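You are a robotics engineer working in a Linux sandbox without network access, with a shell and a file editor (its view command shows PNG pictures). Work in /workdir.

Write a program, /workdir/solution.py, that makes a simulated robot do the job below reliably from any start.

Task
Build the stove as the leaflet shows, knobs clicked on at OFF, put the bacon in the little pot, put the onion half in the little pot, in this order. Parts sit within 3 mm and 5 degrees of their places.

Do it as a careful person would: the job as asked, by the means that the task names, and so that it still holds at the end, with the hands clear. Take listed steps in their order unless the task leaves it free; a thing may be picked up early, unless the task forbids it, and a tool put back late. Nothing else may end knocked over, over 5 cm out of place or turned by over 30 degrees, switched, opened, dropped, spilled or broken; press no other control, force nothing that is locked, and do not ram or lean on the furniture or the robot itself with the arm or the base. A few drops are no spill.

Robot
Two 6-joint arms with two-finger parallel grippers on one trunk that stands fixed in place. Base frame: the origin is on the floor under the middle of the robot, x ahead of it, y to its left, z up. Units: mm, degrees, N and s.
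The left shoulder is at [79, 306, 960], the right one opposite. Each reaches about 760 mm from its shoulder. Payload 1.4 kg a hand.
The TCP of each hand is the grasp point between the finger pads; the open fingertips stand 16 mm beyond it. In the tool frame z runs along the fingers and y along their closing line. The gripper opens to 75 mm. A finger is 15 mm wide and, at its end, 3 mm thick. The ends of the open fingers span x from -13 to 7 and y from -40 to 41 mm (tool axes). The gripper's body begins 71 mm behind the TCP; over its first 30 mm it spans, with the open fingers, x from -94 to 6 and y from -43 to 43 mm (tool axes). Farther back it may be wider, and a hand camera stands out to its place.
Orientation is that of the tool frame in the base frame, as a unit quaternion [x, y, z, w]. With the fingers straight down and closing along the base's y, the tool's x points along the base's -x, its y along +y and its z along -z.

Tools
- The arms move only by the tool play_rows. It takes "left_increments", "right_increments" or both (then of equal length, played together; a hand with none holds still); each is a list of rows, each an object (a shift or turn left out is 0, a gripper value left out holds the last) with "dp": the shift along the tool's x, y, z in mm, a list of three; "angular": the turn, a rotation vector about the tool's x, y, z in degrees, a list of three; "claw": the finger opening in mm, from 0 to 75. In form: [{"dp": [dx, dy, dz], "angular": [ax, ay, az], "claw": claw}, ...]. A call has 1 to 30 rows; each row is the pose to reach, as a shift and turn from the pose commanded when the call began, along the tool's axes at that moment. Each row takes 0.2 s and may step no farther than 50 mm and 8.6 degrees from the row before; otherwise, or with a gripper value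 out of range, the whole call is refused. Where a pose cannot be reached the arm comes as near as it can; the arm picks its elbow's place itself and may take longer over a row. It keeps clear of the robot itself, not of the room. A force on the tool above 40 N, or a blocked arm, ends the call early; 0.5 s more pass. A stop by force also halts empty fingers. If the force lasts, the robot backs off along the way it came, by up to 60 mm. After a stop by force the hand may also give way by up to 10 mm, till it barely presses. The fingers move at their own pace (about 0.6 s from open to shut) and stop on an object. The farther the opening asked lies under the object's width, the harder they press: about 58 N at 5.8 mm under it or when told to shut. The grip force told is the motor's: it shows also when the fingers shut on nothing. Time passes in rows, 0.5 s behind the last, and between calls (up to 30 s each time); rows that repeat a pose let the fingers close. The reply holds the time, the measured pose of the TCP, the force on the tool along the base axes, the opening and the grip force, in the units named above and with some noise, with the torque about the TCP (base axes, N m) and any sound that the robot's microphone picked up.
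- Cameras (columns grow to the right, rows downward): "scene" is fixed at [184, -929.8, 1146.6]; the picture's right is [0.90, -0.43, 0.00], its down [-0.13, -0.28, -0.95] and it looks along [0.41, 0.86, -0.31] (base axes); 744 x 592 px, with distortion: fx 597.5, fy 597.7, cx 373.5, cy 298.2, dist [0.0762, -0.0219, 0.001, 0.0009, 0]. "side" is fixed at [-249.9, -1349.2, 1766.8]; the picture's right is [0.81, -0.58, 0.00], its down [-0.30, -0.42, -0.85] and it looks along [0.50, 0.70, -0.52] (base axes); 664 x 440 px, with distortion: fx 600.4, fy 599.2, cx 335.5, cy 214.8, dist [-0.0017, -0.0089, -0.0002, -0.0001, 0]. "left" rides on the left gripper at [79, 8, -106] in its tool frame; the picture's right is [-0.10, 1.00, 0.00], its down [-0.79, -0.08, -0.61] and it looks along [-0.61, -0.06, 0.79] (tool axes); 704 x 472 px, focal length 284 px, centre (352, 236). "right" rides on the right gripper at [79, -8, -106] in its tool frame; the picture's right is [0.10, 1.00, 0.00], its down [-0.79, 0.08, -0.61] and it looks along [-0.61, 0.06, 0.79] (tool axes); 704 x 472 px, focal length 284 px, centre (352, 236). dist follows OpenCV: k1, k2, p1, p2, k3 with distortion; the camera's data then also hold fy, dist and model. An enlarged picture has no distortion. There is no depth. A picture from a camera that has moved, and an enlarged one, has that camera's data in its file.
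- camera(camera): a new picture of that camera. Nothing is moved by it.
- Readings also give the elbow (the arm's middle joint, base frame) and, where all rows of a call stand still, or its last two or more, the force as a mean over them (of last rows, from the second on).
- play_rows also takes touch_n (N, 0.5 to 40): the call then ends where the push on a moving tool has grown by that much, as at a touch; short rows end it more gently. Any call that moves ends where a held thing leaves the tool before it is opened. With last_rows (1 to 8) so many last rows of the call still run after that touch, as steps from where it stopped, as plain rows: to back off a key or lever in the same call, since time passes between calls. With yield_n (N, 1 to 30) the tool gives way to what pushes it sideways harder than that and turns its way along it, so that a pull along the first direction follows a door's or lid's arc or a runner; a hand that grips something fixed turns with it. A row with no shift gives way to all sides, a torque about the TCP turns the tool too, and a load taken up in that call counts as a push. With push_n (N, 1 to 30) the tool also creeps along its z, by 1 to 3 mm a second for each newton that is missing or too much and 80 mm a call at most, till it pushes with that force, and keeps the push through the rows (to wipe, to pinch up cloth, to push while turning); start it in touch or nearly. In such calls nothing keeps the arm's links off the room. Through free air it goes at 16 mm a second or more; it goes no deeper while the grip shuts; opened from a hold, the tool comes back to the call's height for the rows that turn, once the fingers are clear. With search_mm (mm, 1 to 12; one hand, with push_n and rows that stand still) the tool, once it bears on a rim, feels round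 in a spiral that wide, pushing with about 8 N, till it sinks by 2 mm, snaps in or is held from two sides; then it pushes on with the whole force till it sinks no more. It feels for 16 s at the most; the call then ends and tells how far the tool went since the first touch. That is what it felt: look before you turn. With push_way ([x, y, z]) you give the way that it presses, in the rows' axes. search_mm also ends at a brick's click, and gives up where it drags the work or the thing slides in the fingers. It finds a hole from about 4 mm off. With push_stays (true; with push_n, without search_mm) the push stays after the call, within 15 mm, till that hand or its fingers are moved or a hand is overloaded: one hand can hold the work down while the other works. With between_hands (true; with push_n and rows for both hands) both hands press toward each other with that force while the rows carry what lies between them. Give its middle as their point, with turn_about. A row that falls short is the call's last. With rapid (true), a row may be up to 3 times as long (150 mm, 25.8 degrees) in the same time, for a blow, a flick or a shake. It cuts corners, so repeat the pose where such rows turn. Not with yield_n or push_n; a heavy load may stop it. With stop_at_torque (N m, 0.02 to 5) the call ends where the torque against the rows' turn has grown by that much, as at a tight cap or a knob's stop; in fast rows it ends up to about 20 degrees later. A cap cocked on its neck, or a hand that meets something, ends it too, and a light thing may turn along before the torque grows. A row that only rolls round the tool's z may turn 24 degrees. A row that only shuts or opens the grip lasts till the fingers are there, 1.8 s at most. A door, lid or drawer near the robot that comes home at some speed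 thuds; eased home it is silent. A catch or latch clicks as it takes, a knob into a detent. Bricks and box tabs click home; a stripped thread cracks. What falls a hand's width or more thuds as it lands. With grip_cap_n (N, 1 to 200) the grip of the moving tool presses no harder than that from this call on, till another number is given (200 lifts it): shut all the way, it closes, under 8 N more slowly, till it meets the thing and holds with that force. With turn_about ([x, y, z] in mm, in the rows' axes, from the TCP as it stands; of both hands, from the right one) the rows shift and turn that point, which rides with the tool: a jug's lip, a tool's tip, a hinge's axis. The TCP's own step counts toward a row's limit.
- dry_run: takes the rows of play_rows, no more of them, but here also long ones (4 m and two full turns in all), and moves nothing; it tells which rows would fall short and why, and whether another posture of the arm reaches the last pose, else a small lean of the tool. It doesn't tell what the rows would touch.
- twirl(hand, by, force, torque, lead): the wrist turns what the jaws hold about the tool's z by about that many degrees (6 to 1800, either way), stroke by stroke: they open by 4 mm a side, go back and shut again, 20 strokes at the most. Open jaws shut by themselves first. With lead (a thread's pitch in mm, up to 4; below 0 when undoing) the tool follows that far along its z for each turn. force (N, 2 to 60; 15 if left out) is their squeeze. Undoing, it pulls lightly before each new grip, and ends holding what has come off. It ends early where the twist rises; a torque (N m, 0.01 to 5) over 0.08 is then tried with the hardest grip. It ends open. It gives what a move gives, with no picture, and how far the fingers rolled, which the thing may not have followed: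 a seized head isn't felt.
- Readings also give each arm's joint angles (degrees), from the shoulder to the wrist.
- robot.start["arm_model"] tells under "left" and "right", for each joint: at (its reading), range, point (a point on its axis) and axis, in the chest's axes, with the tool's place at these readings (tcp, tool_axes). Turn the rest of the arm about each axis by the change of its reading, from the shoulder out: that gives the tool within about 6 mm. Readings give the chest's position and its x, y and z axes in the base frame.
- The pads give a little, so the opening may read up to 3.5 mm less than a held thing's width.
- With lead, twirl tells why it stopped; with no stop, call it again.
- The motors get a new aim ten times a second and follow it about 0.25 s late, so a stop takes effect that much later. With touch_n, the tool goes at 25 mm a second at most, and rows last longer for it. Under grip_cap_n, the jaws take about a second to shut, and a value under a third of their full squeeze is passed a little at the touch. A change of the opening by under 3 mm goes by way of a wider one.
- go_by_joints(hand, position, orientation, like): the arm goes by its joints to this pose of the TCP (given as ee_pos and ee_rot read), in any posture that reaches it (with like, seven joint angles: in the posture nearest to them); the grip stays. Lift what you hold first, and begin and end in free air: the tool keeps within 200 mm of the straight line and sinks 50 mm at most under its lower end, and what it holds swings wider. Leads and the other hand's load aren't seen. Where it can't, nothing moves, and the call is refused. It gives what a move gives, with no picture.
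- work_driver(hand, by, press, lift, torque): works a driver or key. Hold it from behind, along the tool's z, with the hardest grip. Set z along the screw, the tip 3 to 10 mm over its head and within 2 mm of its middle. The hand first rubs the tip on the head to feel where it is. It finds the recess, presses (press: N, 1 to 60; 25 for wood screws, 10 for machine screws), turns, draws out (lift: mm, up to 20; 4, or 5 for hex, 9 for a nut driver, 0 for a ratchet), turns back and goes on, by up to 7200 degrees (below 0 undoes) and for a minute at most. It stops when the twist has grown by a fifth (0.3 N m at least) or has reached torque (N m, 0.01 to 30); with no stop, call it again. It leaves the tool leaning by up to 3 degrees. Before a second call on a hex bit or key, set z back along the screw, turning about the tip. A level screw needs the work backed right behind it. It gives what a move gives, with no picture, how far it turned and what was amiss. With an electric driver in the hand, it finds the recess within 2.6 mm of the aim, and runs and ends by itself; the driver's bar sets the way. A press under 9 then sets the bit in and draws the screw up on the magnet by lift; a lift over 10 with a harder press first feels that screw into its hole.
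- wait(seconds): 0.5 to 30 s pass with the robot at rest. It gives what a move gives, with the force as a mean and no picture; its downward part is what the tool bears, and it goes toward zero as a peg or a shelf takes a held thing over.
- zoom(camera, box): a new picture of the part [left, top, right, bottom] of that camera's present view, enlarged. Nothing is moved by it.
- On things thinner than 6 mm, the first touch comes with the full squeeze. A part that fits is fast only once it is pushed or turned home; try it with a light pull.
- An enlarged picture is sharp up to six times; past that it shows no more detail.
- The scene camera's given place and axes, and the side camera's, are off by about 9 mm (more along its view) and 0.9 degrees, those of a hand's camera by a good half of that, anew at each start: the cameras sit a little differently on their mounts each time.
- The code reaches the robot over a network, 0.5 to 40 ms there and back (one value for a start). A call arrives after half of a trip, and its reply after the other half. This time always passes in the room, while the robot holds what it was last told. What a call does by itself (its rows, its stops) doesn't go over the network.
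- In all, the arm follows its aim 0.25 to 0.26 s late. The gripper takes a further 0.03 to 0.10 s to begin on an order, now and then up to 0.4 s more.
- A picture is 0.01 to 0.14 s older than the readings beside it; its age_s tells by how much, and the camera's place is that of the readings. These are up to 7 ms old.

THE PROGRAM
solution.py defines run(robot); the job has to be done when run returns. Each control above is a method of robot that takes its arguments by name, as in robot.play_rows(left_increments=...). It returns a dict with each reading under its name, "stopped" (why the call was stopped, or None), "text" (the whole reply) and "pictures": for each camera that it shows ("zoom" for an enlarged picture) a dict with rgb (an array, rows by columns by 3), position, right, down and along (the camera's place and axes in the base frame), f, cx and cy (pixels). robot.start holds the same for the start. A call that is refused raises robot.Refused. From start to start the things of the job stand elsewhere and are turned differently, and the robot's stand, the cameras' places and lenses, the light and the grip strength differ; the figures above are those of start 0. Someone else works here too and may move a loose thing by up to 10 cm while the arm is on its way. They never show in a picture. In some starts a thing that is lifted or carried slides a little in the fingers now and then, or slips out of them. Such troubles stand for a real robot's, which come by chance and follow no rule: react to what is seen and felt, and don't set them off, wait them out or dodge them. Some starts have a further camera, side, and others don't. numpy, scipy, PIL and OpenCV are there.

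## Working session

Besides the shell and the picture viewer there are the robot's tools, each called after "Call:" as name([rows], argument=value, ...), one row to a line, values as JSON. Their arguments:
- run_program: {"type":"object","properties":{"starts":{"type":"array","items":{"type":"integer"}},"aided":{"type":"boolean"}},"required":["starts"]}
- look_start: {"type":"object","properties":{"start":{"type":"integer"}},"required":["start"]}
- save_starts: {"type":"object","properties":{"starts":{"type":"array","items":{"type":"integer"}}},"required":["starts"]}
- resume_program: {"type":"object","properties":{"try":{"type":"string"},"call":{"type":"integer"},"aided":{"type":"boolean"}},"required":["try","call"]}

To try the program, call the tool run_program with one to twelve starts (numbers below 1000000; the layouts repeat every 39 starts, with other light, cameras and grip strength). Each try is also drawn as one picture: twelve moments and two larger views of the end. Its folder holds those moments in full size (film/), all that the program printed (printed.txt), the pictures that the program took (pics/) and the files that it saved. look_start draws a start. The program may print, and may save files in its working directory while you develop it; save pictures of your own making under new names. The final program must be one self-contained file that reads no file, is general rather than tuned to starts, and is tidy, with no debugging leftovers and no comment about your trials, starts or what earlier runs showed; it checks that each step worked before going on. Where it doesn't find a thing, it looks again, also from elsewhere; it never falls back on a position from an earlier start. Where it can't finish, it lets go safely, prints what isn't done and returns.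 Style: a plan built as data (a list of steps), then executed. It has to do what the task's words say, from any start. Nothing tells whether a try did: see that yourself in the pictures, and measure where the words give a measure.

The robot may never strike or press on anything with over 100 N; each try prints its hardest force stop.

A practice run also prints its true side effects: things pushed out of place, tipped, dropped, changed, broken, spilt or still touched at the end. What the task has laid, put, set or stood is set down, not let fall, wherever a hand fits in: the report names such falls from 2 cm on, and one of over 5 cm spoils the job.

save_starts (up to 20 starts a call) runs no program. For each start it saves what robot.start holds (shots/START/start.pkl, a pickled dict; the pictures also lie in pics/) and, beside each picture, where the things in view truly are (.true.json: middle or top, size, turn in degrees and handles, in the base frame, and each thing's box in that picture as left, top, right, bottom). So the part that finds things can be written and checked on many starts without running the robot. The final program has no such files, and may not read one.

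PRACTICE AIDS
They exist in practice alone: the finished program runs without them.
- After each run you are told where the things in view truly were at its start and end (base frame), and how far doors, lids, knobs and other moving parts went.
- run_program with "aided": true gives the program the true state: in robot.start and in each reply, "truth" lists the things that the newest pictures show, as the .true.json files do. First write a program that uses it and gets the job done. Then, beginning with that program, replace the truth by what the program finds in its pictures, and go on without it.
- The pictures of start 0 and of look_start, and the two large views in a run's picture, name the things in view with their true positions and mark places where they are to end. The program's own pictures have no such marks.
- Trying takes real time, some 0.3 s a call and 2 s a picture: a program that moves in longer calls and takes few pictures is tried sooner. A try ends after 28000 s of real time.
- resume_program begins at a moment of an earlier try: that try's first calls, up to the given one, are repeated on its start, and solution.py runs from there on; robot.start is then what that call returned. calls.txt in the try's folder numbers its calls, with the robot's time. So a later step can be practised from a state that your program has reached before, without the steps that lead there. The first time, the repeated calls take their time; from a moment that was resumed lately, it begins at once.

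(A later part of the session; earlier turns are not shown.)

```bash
cd /workdir && sed -n 1,520p solution.py
```

```text
"""Build the table stove as its leaflet shows, then put the bacon and the onion half in the little pot."""

import itertools
import math
import re
from collections import namedtuple

import cv2
import numpy as np
from scipy.ndimage import maximum_filter
from scipy.spatial.transform import Rotation


# ---------------------------------------------------------------- geometry

UP = np.array([0.0, 0.0, 1.0])


def turn(vector):
    """Rotation matrix of a rotation vector given in degrees."""
    return cv2.Rodrigues(np.radians(np.asarray(vector, float)))[0]


def rot_x(angle):
    c, s = math.cos(math.radians(angle)), math.sin(math.radians(angle))
    return np.array([[1, 0, 0], [0, c, -s], [0, s, c]])


def rot_y(angle):
    c, s = math.cos(math.radians(angle)), math.sin(math.radians(angle))
    return np.array([[c, 0, s], [0, 1, 0], [-s, 0, c]])


def rot_z(angle):
    c, s = math.cos(math.radians(angle)), math.sin(math.radians(angle))
    return np.array([[c, -s, 0], [s, c, 0], [0, 0, 1]])


def pointing(azimuth, tilt):
    """Tool axes with the fingers down, leant by tilt towards the azimuth and closing across it."""
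    return rot_z(azimuth) @ rot_y(180 - tilt)


def turn_of(rotation):
    """Rotation vector, in degrees, of a rotation matrix."""
    return np.degrees(Rotation.from_matrix(rotation).as_rotvec())


def pose(rotation=None, position=None):
    result = np.eye(4)
    if rotation is not None:
        result[:3, :3] = rotation
    if position is not None:
        result[:3, 3] = position
    return result


def shift(x=0.0, y=0.0, z=0.0):
    return pose(None, (x, y, z))


def inverse(frame):
    return pose(frame[:3, :3].T, -frame[:3, :3].T @ frame[:3, 3])


def carry(frame, points):
    return np.asarray(points, float) @ frame[:3, :3].T + frame[:3, 3]


def nudged(frame, step):
    """The frame shifted by step[:3] and turned about its own origin by step[3:], in the outer axes."""
    return pose(turn(step[3:]) @ frame[:3, :3], frame[:3, 3] + step[:3])


def difference(frame, start):
    """The step that nudged() needs to take start to frame."""
    return np.r_[frame[:3, 3] - start[:3, 3], turn_of(frame[:3, :3] @ start[:3, :3].T)]


def lever(axes, offset):
    """How a point at an offset shifts and turns for each step along and about the axes."""
    return np.block([[axes, np.radians(np.cross(axes.T, offset).T)], [np.zeros((3, 3)), axes]])


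def unit(vectors):
    return vectors / np.maximum(np.linalg.norm(vectors, axis=-1, keepdims=True), 1e-9)


def length(vector):
    return float(np.linalg.norm(vector))


def wrap(angle, period=360.0):
    return (angle + period / 2) % period - period / 2


def heading(vector):
    return math.degrees(math.atan2(vector[1], vector[0]))


def yaw_of(frame):
    return heading(frame[:3, 0])


def levelled(frame):
    return pose(rot_z(yaw_of(frame)), frame[:3, 3])


def lean_of(frame):
    return math.degrees(math.acos(min(1.0, max(-1.0, frame[2, 2]))))


# ---------------------------------------------------------------- shapes

class Shape:
    """A rigid thing in its own frame: the edges that a camera sees, and the solids that hide them.

    An edge sample is a row of: point, tangent, the normals of its two faces, the radius by which it
    is rounded, and its weight as a crease (an outline has the weight 1).
    """

    def __init__(self, spacing):
        self.spacing = spacing
        self.edges = np.zeros((0, 14))
        self.cones = []
        self.solids = []

    def add_edges(self, *columns):
        count = len(columns[0])
        parts = [np.broadcast_to(c, (count, 3)) for c in columns[:4]]
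        parts += [np.full((count, 1), float(c)) for c in columns[4:]]
        self.edges = np.vstack([self.edges, np.hstack(parts)])

    def line(self, a, b, normal, other, radius=0.0, crease=1.0, spacing=None):
        a, b = np.asarray(a, float), np.asarray(b, float)
        count = max(1, round(length(b - a) / (spacing or self.spacing)))
        points = a + (np.arange(count)[:, None] + 0.5) / count * (b - a)
        self.add_edges(points, unit(b - a), normal, other, radius, crease)

    def lathe(self, profile, at=(0, 0, 0), spacing=None):
        """A solid of revolution. Its profile is a closed loop of (radius, height, crease weight) that runs
        outward along the underside, up the outside and inward over the top."""
        at, spacing = np.asarray(at, float), spacing or self.spacing
        loop = np.array(profile, float)
        along = np.roll(loop[:, :2], -1, 0) - loop[:, :2]
        normals = unit(along[:, ::-1] * [1, -1])
        for i, (radius, height, crease) in enumerate(loop):
            if radius > 0 and crease >= 0:
                count = 4 * max(3, round(radius * math.pi / 2 / spacing))
                angle = (np.arange(count) + 0.5) * 2 * math.pi / count
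                out = np.c_[np.cos(angle), np.sin(angle), np.zeros(count)]
                faces = [n[0] * out + n[1] * UP for n in (normals[i - 1], normals[i])]
                self.add_edges(at + radius * out + height * UP, np.cross(UP, out), *faces, 0.0, crease)
            if normals[i, 0] > 0.3 and length(along[i]) > 0.6 * spacing:
                self.cones.append((at, loop[i, :2], along[i], normals[i], round(length(along[i]) / spacing)))
        low, size = loop[:, 1].min(), np.array([loop[:, 0].max(), np.ptp(loop[:, 1])])
        mask = np.zeros((int(size[1] * 4) + 5, int(size[0] * 4) + 3), np.uint8)
        cv2.fillPoly(mask, [np.round((loop[:, :2] - [0, low - 0.5]) * 4).astype(np.int32)], 1)
        inside = cv2.distanceTransform(mask, cv2.DIST_L2, 3) > 2.2

        def hides(points, eye):
            rays = unit(eye - points)
            middle, reach = at + (low + size[1] / 2) * UP, math.hypot(size[0], size[1] / 2)
            nearest = ((middle - points) * rays).sum(1)
            half = reach ** 2 - ((middle - points) ** 2).sum(1) + nearest ** 2
            hit = np.flatnonzero((half > 0) & (nearest + reach > 0))
            half = np.sqrt(half[hit])
            first, last = np.maximum(nearest[hit] - half, 0.8), np.maximum(nearest[hit] + half, 0.8)
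            steps = first[:, None] + (last - first)[:, None] * np.linspace(0, 1, 48) ** 1.3
            probe = points[hit, None] + rays[hit, None] * steps[..., None] - at
            col = np.minimum(np.hypot(probe[..., 0], probe[..., 1]) * 4 + 0.5, mask.shape[1] - 1)
            row = np.clip((probe[..., 2] - low + 0.5) * 4 + 0.5, 0, mask.shape[0] - 1)
            hidden = np.zeros(len(points), bool)
            hidden[hit] = inside[row.astype(int), col.astype(int)].any(1)
            return hidden

        self.solids.append(hides)
        return self

    def prism(self, outline, low, high, frame=np.eye(4), radius=0.0, crease=1.0, foot=True):
        """A convex outline (counter-clockwise, in the frame's x and y) drawn out from low to high."""
        outline = np.array(outline, float)
        sides = unit((np.roll(outline, -1, 0) - outline)[:, ::-1] * [1, -1])
        before = np.roll(sides, 1, 0)
        core = outline - radius * (sides + before) / (1 + (sides * before).sum(1, keepdims=True))
        rotation = frame[:3, :3]
        normals, axis = np.c_[sides, np.zeros(len(sides))] @ rotation.T, rotation[:, 2]
        bottom, top = (carry(frame, np.c_[core, np.full(len(core), z)]) for z in (low + radius, high - radius))
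        for i in range(len(core)):
            self.line(bottom[i], top[i], normals[i - 1], normals[i], radius, crease)
            self.line(top[i - 1], top[i], normals[i - 1], axis, radius, crease)
            if foot:
                self.line(bottom[i - 1], bottom[i], normals[i - 1], -axis, radius, crease)
        planes = np.vstack([normals, axis, -axis])
        offsets = (planes * np.vstack([top, top[0], bottom[0]])).sum(1) + 0.6 * radius - 0.3
        self.solids.append(convex_solid(planes, offsets))
        return self

    def box(self, x, y, z, **more):
        return self.prism([(x[0], y[0]), (x[1], y[0]), (x[1], y[1]), (x[0], y[1])], *z, **more)

    def hides(self, points, eye):
        hidden = np.zeros(len(points), bool)
        for solid in self.solids:
            hidden |= solid(points, eye)
        return hidden

    def contour(self, eye):
        """Points, tangents and weights of the edges in sight from the eye, and for outlines the way out."""
        e = self.edges
        sight = unit(eye - e[:, :3])
        less, more = np.sort([(e[:, 6:9] * sight).sum(1), (e[:, 9:12] * sight).sum(1)], 0)
        between, across = unit(e[:, 6:9] + e[:, 9:12]), np.cross(e[:, 3:6], sight)
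        weights = np.where(less > 0, e[:, 13] * np.minimum(more / 0.55, 1) ** 2, more > 0)
        weights *= np.minimum(1.3 * np.linalg.norm(across, axis=1), 1)
        across = unit(across) * np.sign((across * between).sum(1, keepdims=True))
        outline = less[:, None] <= 0
        points = e[:, :3] + e[:, 12:13] * np.where(outline, across, between)
        rows = [np.c_[points, e[:, 3:6], across * outline, weights]]
        for at, start, along, normal, count in self.cones:
            x, y, z = eye - at
            cosine = (start[0] - normal[1] * (z - start[1]) / normal[0]) / max(math.hypot(x, y), 1e-6)
            if abs(cosine) < 1:
                steps = start + (np.arange(count)[:, None] + 0.5) / count * along
                for side in (-1, 1):
                    angle = math.atan2(y, x) + side * math.acos(cosine)
                    basis = np.array([[math.cos(angle), math.sin(angle), 0], UP])
                    rest = np.r_[unit(along) @ basis, normal @ basis, 1.0]
                    rows.append(np.c_[at + steps @ basis, np.tile(rest, (count, 1))])
        rows = np.vstack(rows)
        rows = rows[rows[:, 9] > 0]
        return rows[~self.hides(rows[:, :3], eye)]


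def convex_solid(planes, offsets):
    """The test whether the solid planes @ p <= offsets lies between points and an eye."""
    def hides(points, eye):
        room = offsets - points @ planes.T
        rate = (eye - points) @ planes.T
        meet = room / np.where(np.abs(rate) < 1e-9, 1e-9, rate)
        enters = np.where(rate < 0, meet, 0.0).max(1).clip(0)
        leaves = np.where(rate >= 0, meet, 1.0).min(1).clip(None, 1)
        return enters < leaves
    return hides


# ---------------------------------------------------------------- the things of the job

# What the hand has to keep clear of: a rounded rectangle (or only its wall), solid from its top downward.
Block = namedtuple("Block", "frame top half radius wall", defaults=((0.0, 0.0), 0.0, 0.0))

# A way to hold a part: at which azimuths, how wide it is there, how high the fingertips stand on it, where the
# pads lie along and across the tool's azimuth, and how much farther along it for each degree of tilt.
Way = namedtuple("Way", "azimuths width tips outward aside per_tilt", defaults=(0.0, 0.0, 0.0))

# All tool poses round a part and their costs, by azimuth and variant, with each variant's width.
Holds = namedtuple("Holds", "poses costs widths")

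# A kind of part. Its frame lies in the middle of its underside, and it looks the same after a turn by
# period (0 if round). Its weight and the squeeze that it bears are in N.
Kind = namedtuple("Kind", "name shape blocks radius height period weight squeeze holds colours")

HOME = np.eye(4)
AZIMUTHS, ALL_ROUND = range(0, 360, 5), range(0, 360, 10)
TILTS = (-45, -36, -27, -19, -10, 0, 8, 16, 22, 28, 33, 37, 41, 44, 47, 50, 53)
STOVE_HEIGHT, STOVE_HALF = 52.0, (165.0, 105.0)
BURNERS, STEMS = ((-82.0, 28.0), (82.0, 28.0)), ((-45.0, -76.0), (45.0, -76.0))
BOARD_HALF, BOARD_HEIGHT, BOARD_WALL = (160.0, 130.0), 9.0, (10.0, 39.0)
POT_FLOOR, POT_FLOOR_RADIUS = 4.0, 55.8
FIRM, GENTLE = 200, 14


def holds(*ways, tilts=TILTS):
    poses, costs, widths = [], [], []
    for way, tilt in itertools.product(ways, tilts):
        for rank, tip in enumerate(way.tips):
            axes = pointing(0, tilt)
            height = tip + 5.5 * math.cos(math.radians(tilt)) + 6.0 * abs(math.sin(math.radians(tilt)))
            tool = pose(axes, [way.outward + way.per_tilt * tilt, way.aside, height] - 10.5 * axes[:, 2])
            poses.append([pose(rot_z(azimuth)) @ tool for azimuth in AZIMUTHS])
            costs.append(np.where(np.isin(AZIMUTHS, way.azimuths), 2.0 * rank + ((tilt - 10) / 22) ** 2, np.inf))
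            widths.append(way.width)
    return Holds(np.swapaxes(poses, 0, 1), np.transpose(costs), np.array(widths))


def circle(radius, height, count=12):
    angles = (np.arange(count) + 0.5) * 2 * math.pi / count
    return np.c_[radius * np.cos(angles), radius * np.sin(angles), np.full(count, height)]


def rectangle(x, y, height):
    """Points along the sides of a rectangle of these half lengths."""
    marks = np.linspace(-0.85, 0.85, 5)
    return np.array([(a * x, b * y, height) for k in marks for end in (-1, 1) for a, b in ((k, end), (end, k))])


def stove_shape():
    shape = Shape(5).box((-165, 165), (-104.8, 104.8), (-45, 0), radius=4, crease=0, foot=False)
    for x, y in BURNERS:
        shape.lathe([(0, 0, -1), (54.9, 0, 0.5), (54.9, 3.6, 0.3), (53.1, 4.9, 0), (0, 4.9, -1)], (x, y, 0), 3)
        shape.lathe([(0, 4.9, -1), (9.9, 4.9, 0), (9.9, 17, 0.5), (7.2, 19.2, 1), (0, 19.2, -1)], (x, y, 0), 1.5)
    for x, y in STEMS:
        shape.lathe([(0, 0, -1), (7.9, 0, 1), (7.9, 3, 1), (2.9, 3, -1), (2.9, 14.9, 0), (2, 16, 0), (0, 16, -1)],
                    (x, y, 0), 1.5)
    return shape


def board_shape():
    (x, y), (thickness, height) = BOARD_HALF, BOARD_WALL
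    return Shape(6).box((-x, x), (-y, y), (0, BOARD_HEIGHT)).box((x - thickness, x), (-y, y), (0, height), foot=False)


def knob_kind():
    shape = Shape(1.5).lathe([(0, 0, -1), (15.9, 0, 1), (15.9, 13.3, 0.5), (14.6, 15.7, 0.5), (0, 15.7, -1)])
    shape.box((-4.1, 4.1), (-15.2, 15.2), (13.7, 26.6), radius=1.2, crease=0.2, foot=False)
    pointer = [(-1.5, 2, 26.6), (1.5, 2, 26.6), (1.5, 14.3, 26.6), (-1.5, 14.3, 26.6)]
    for i in range(4):
        shape.line(pointer[i - 1], pointer[i], UP, UP, crease=2, spacing=1)
    return Kind("knob", shape, [Block(HOME, 27, radius=16)], 16, 27, 360, 0.2, FIRM, holds(Way(ALL_ROUND, 32, (4, 7))),
                [(circle(10, 13), "black brown"), (circle(27, 12), "not black")])


def base_kind():
    shape = Shape(2).lathe([(10.5, 0, -1), (29, 0, 0.5), (29, 11.15, 1), (16.35, 11.15, 0.7), (16.35, 16.1, 1),
                            (15, 18.2, 1), (10.5, 18.2, 1)])
    blocks = [Block(HOME, 11, radius=28.5), Block(HOME, 18, radius=16.2)]
    return Kind("alloy base", shape, blocks, 28.5, 18, 0, 0.6, FIRM, holds(Way(ALL_ROUND, 57, (3, 5))),
                [(circle(22, 11), "grey white"), (circle(39, 9), "not grey white")])


def ring_kind():
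    shape = Shape(2).lathe([(17.3, 0, 0.5), (26.1, 0, 0.5), (26.1, 10.5, 0.5), (25.65, 11.25, 0.5), (18.15, 11.25, 1),
                            (17.3, 10.1, 1)])
    return Kind("brass ring", shape, [Block(HOME, 12, radius=25.5)], 25.5, 12, 0, 0.8, FIRM,
                holds(Way(ALL_ROUND, 51, (3, 5))), [(circle(21, 9), "brass"), (circle(36, 8), "not brass")])


def cover_kind():
    shape = Shape(2).lathe([(0, 0, -1), (15, 0, 0), (15, 5.1, -1), (27.8, 5.1, 1), (27.8, 12.5, 0.5), (0, 14, -1)])
    return Kind("black cover", shape, [Block(HOME, 14, radius=28)], 28, 14, 0, 1.0, FIRM,
                holds(Way(ALL_ROUND, 56, (3, 5))), [(circle(21, 12), "black grey"), (circle(39, 10), "not black grey")])


def support_kind():
    shape, blocks = Shape(3).lathe([(56.6, 0, 0), (63.4, 0, 0), (63.4, 6.6, 0.2), (56.6, 6.6, 0.2)]), []
    diagonals = (45, 135, 225, 315)
    for angle in diagonals:
        upright = pose(rot_z(angle) @ rot_x(90))
        shape.prism([(56.9, 6.6), (62.9, 6.6), (62.9, 49.4), (56.9, 49.4)], -3.2, 3.2, upright, 0.5, 0)
        shape.prism([(31.3, 42.5), (57.9, 33.3), (57.9, 49.4), (31.3, 49.4)], -3.2, 3.2, upright, 0.5, 0)
        blocks.append(Block(pose(rot_z(angle)) @ shift(46.4), 50, (15.6, 3.2)))
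    blocks.append(Block(HOME, 7, radius=59.1, wall=3.4))
    return Kind("pan support", shape, blocks, 62.5, 50, 90, 2.0, FIRM,
                holds(Way(diagonals, 6.4, (31,), outward=-53), Way(diagonals, 6.4, (31,), outward=50)),
                [(circle(59, 4, 24), "black brown"), (circle(74, 4), "not black"), (circle(42, 4), "not black")])


def pot_kind():
    shape = Shape(2).lathe([(0, 0, -1), (53.2, 0, 0), (60, 12.6, 0), (60.2, 53.2, -1), (61.2, 53.7, 0), (61.2, 55.7, 0),
                            (60.2, 56.2, 0), (58.4, 55.2, 1.5), (56.7, 4, -1), (0, 4, -1)], spacing=4)
    blocks = [Block(HOME, 58, radius=59, wall=4.5), Block(HOME, POT_FLOOR, radius=59)]
    for angle in (0, 180):
        shape.box((58.6, 77.8), (-17.5, 17.5), (42.6, 50.5), frame=pose(rot_z(angle)), radius=2, crease=0)
        blocks.append(Block(pose(rot_z(angle)) @ shift(69), 50.5, (9, 17.4)))
    off_handles = [azimuth for azimuth in AZIMUTHS if abs(wrap(azimuth, 180)) <= 50]
    return Kind("little pot", shape, blocks, 61, 56, 180, 5.5, FIRM,
                holds(*[Way(off_handles, 3.5, (39,), -3.6, aside, 0.17) for aside in (-59.3, 59.3)], tilts=TILTS[4:]),
                [(circle(46, 54), "cream board grey"), (circle(59, 25, 24), "red")])


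def bacon_kind(lying):
    """The piece of bacon, lying as this rotation turns it."""
    x, y, height = np.abs(lying @ [38, 30, 27])
    shape = Shape(1.5)
    for layer in ((-13.2, 0.0), (0.0, 7.3), (7.3, 13.2)):
        shape.box((-18.6, 18.6), (-14.7, 14.7), layer, frame=pose(lying, UP * height / 2), radius=1.0, crease=0.4)
    tips = (height / 2 - 5, height - 11)
    return Kind("bacon", shape, [Block(HOME, height, (x / 2, y / 2))], math.hypot(x, y) / 2, height,
                180 if lying[2, 2] > 0.5 else 360, 0.3, GENTLE, holds(Way((0, 180), y, tips), Way((90, 270), x, tips)),
                [(circle(10, 22), "brown red black grey"), (circle(36, 14), "not brown red black grey")])


def onion_kind():
    dome = [(22 * math.cos(a), 4.5 + 23.7 * math.sin(a), 0) for a in np.radians(range(0, 90, 12))]
    shape = Shape(2).lathe([(0, 0, -1), (21, 0, 1), *dome, (3.5, 28.2, 1), (0, 28.2, -1)])
    return Kind("onion half", shape, [Block(HOME, 28, radius=22)], 22, 28, 0, 0.3, GENTLE,
                holds(Way(ALL_ROUND, 44, (2.5, 4.5))),
                [(circle(13, 15), "white cream grey"), (circle(33, 12), "not white cream grey")])


STOVE, BOARD = stove_shape(), board_shape()
STOVE_BLOCKS = [Block(HOME, 0, STOVE_HALF)] + [
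    Block(shift(*at), top, radius=radius)
    for places, tiers in ((BURNERS, ((55, 5), (10, 19))), (STEMS, ((8, 3), (4, 16))))
    for at in places for radius, top in tiers]
STOVE_COLOURS = [(rectangle(150, 92, 0), "white grey"), (rectangle(200, 140, 0), "not white")] + [
    (circle(38, 5, 6) + [*at, 0], "not board table") for at in BURNERS]
BOARD_BLOCKS = [Block(HOME, BOARD_HEIGHT, BOARD_HALF),
                Block(shift(BOARD_HALF[0] - BOARD_WALL[0] / 2), BOARD_WALL[1], (BOARD_WALL[0] / 2, BOARD_HALF[1]))]
BOARD_OUTLINE = np.array([(1, 1, 1), (-1, 1, 1), (-1, -1, 1), (1, -1, 1)]) * (*BOARD_HALF, BOARD_HEIGHT)
KNOB, BASE, RING, COVER, SUPPORT, POT, ONION = (
    make() for make in (knob_kind, base_kind, ring_kind, cover_kind, support_kind, pot_kind, onion_kind))
BACON, BACON_ON_SIDE, BACON_ON_END = (bacon_kind(lying) for lying in (np.eye(3), rot_x(90), rot_y(90)))
FOOD = (BACON.name, ONION.name)

# The parts on the table, each with its ways of lying and its number, the easiest to tell first.
PARTS = (((POT,), 1), ((RING,), 2), ((SUPPORT,), 2), ((BASE,), 2), ((COVER,), 2), ((KNOB,), 2), ((ONION,), 1),
         ((BACON, BACON_ON_SIDE, BACON_ON_END), 1))


def ways_of_lying(kind):
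    return next(kinds for kinds, _ in PARTS if kinds[0].name == kind.name)


# ---------------------------------------------------------------- fitting shapes to pictures

class View:
    """A picture with its camera. frame is the camera's pose: x right, y down, z along the view."""

    def __init__(self, picture, frame=None, blind=None):
        self.rgb = np.ascontiguousarray(picture["rgb"])
        self.f, self.centre = picture["f"], np.array([picture["cx"], picture["cy"]])
        if picture.get("dist") is not None:
            lens = np.array([[self.f, 0, picture["cx"]], [0, picture.get("fy", self.f), picture["cy"]], [0, 0, 1]])
            ideal = np.array([[self.f, 0, picture["cx"]], [0, self.f, picture["cy"]], [0, 0, 1]])
            self.rgb = cv2.undistort(self.rgb, lens, np.asarray(picture["dist"], float), None, ideal)
        self.frame = camera_frame(picture) if frame is None else frame
        self.size = np.array(self.rgb.shape[1::-1])
        self.blind = np.zeros(self.rgb.shape[:2], np.uint8) if blind is None else blind
        self.blurred, self.colours = {}, None

    @property
    def tones(self):
        return cv2.transform(cv2.LUT(self.rgb, np.log(np.arange(256, dtype=np.float32) + DARKNESS)), TONE_AXES.T)

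    def pixels(self, points):
        """Pixels of points that are given in the camera's own axes."""
        return points[..., :2] / np.maximum(points[..., 2:], 1.0) * self.f + self.centre - HALF_PIXEL

    def project(self, points):
        return self.pixels(carry(inverse(self.frame), points))

    def shows(self, pixels, margin=2):
        inside = ((pixels >= margin) & (pixels <= self.size - 1 - margin)).all(-1)
        whole = np.clip(np.round(pixels), 0, self.size - 1).astype(int)
        return inside & (self.blind[whole[..., 1], whole[..., 0]] == 0)

    def smooth(self, sigma):
        sigma = round(2 * sigma) / 2
        if sigma not in self.blurred:
            self.blurred[sigma] = cv2.GaussianBlur(self.rgb.astype(np.float32) + DARKNESS, (0, 0), max(sigma, 0.5))
        return self.blurred[sigma]

    def contour(self, bodies, others=()):
        """The visible edges of bodies, a list of (shape, pose), in the base frame."""
        eye, rows = self.frame[:3, 3], []
        for i, (shape, frame) in enumerate(bodies):
            part = shape.contour(carry(inverse(frame), eye))
            part[:, :9] = (part[:, :9].reshape(-1, 3) @ frame[:3, :3].T).reshape(-1, 9)
            part[:, :3] += frame[:3, 3]
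            local = carry(inverse(self.frame), part[:, :3])
            part = part[(local[:, 2] > 20) & self.shows(self.pixels(local))]
            for other, place in [*bodies[:i], *bodies[i + 1:], *others]:
                back = inverse(place)
                part = part[~other.hides(carry(back, part[:, :3]), carry(back, eye))]
            rows.append(part)
        return np.vstack(rows)

    def edge_geometry(self, rows):
        """For contour rows: pixels, unit normals there, and pixels along the normal for each mm of shift."""
        local = carry(inverse(self.frame), rows[:, :3])
        sheet = np.cross(local, rows[:, 3:6] @ self.frame[:3, :3])
        sheet /= np.maximum(np.linalg.norm(sheet[:, :2], axis=1, keepdims=True), 1e-9)
        rate = (sheet * self.f / local[:, 2:]) @ self.frame[:3, :3].T
        flip = np.where((rate * rows[:, 6:9]).sum(1, keepdims=True) < 0, -1.0, 1.0)
        return self.pixels(local), sheet[:, :2] * flip, rate * flip

    def edge_strength(self, pixels, normals, step, count):
        """How much the picture changes across the normals, at count steps to either side."""
        line = pixels[:, None] + normals[:, None] * step * np.arange(-count - 1, count + 2)[:, None]
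        aside = normals[:, None, ::-1] * [1, -1] * step * 1.5
        image = self.smooth(0.7 * step)
        samples = [cv2.remap(image, (line + k * aside).astype(np.float32), None, cv2.INTER_LINEAR,
                             borderMode=cv2.BORDER_REPLICATE) for k in (-1, 0, 1)]
        mean = sum(samples) / 3
        level = 0.75 * maximum_filter(mean, (1, 9, 1))[:, 1:-1]
        across = np.linalg.norm((mean[:, 2:] - mean[:, :-2]) / level @ TONE_AXES, axis=2)
        along = np.linalg.norm((samples[2] - samples[0])[:, 1:-1] / level @ TONE_AXES, axis=2) / 1.5
        return np.maximum(across - along, 0) * self.shows(line[:, 1:-1], 1)

    def edge_peaks(self, pixels, normals, step, count):
        """Offsets (px) of the edges near each sample, and how far each is to be believed (0 to 1)."""
        g = self.edge_strength(pixels, normals, step, count + 2)
        left, mid, right = g[:, 1:-3], g[:, 2:-2], g[:, 3:-1]
        peak = (mid > left) & (mid >= right) & (left > 0) & (right > 0)
        fine = np.clip(0.5 * (left - right) / np.minimum(left - 2 * mid + right, -1e-6), -0.5, 0.5)
        sharp = np.maximum(mid - 0.6 * np.minimum(g[:, :-4], g[:, 4:]), 0)
        belief = peak * sharp ** 2 / (sharp ** 2 + FAINT_EDGE ** 2) * (0.6 + 0.4 * np.minimum(sharp / 0.4, 1))
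        return (np.arange(-count, count + 1) + fine) * step, belief


TONE_AXES = np.array([[0.58, 1.2, 0.7], [0.58, 0.0, -1.4], [0.58, -1.2, 0.7]], np.float32)
DARKNESS, FAINT_EDGE = 14, 0.045
HALF_PIXEL = 0.5


def camera_frame(picture):
    axes = np.array([picture["right"], picture["down"], picture["along"]]).T
    return pose(Rotation.from_matrix(axes).as_matrix(), picture["position"])


def spread(mm, degrees):
    """Covariance of a step from its standard deviations (numbers, or one for each axis)."""
    return np.diag(np.r_[np.broadcast_to(mm, 3), np.broadcast_to(degrees, 3)] ** 2.0)


Fit = namedtuple("Fit", "frame score count covariance")


def refine(views, bodies, frame, prior, others=(), reach=3.0, start=None):
```

```bash
cd /workdir && cp solution.py final_042.py && md5sum solution.py final_042.py
```

```text
e59a0e98ca7efb02cf1907dd007cc437  solution.py
e59a0e98ca7efb02cf1907dd007cc437  final_042.py
```

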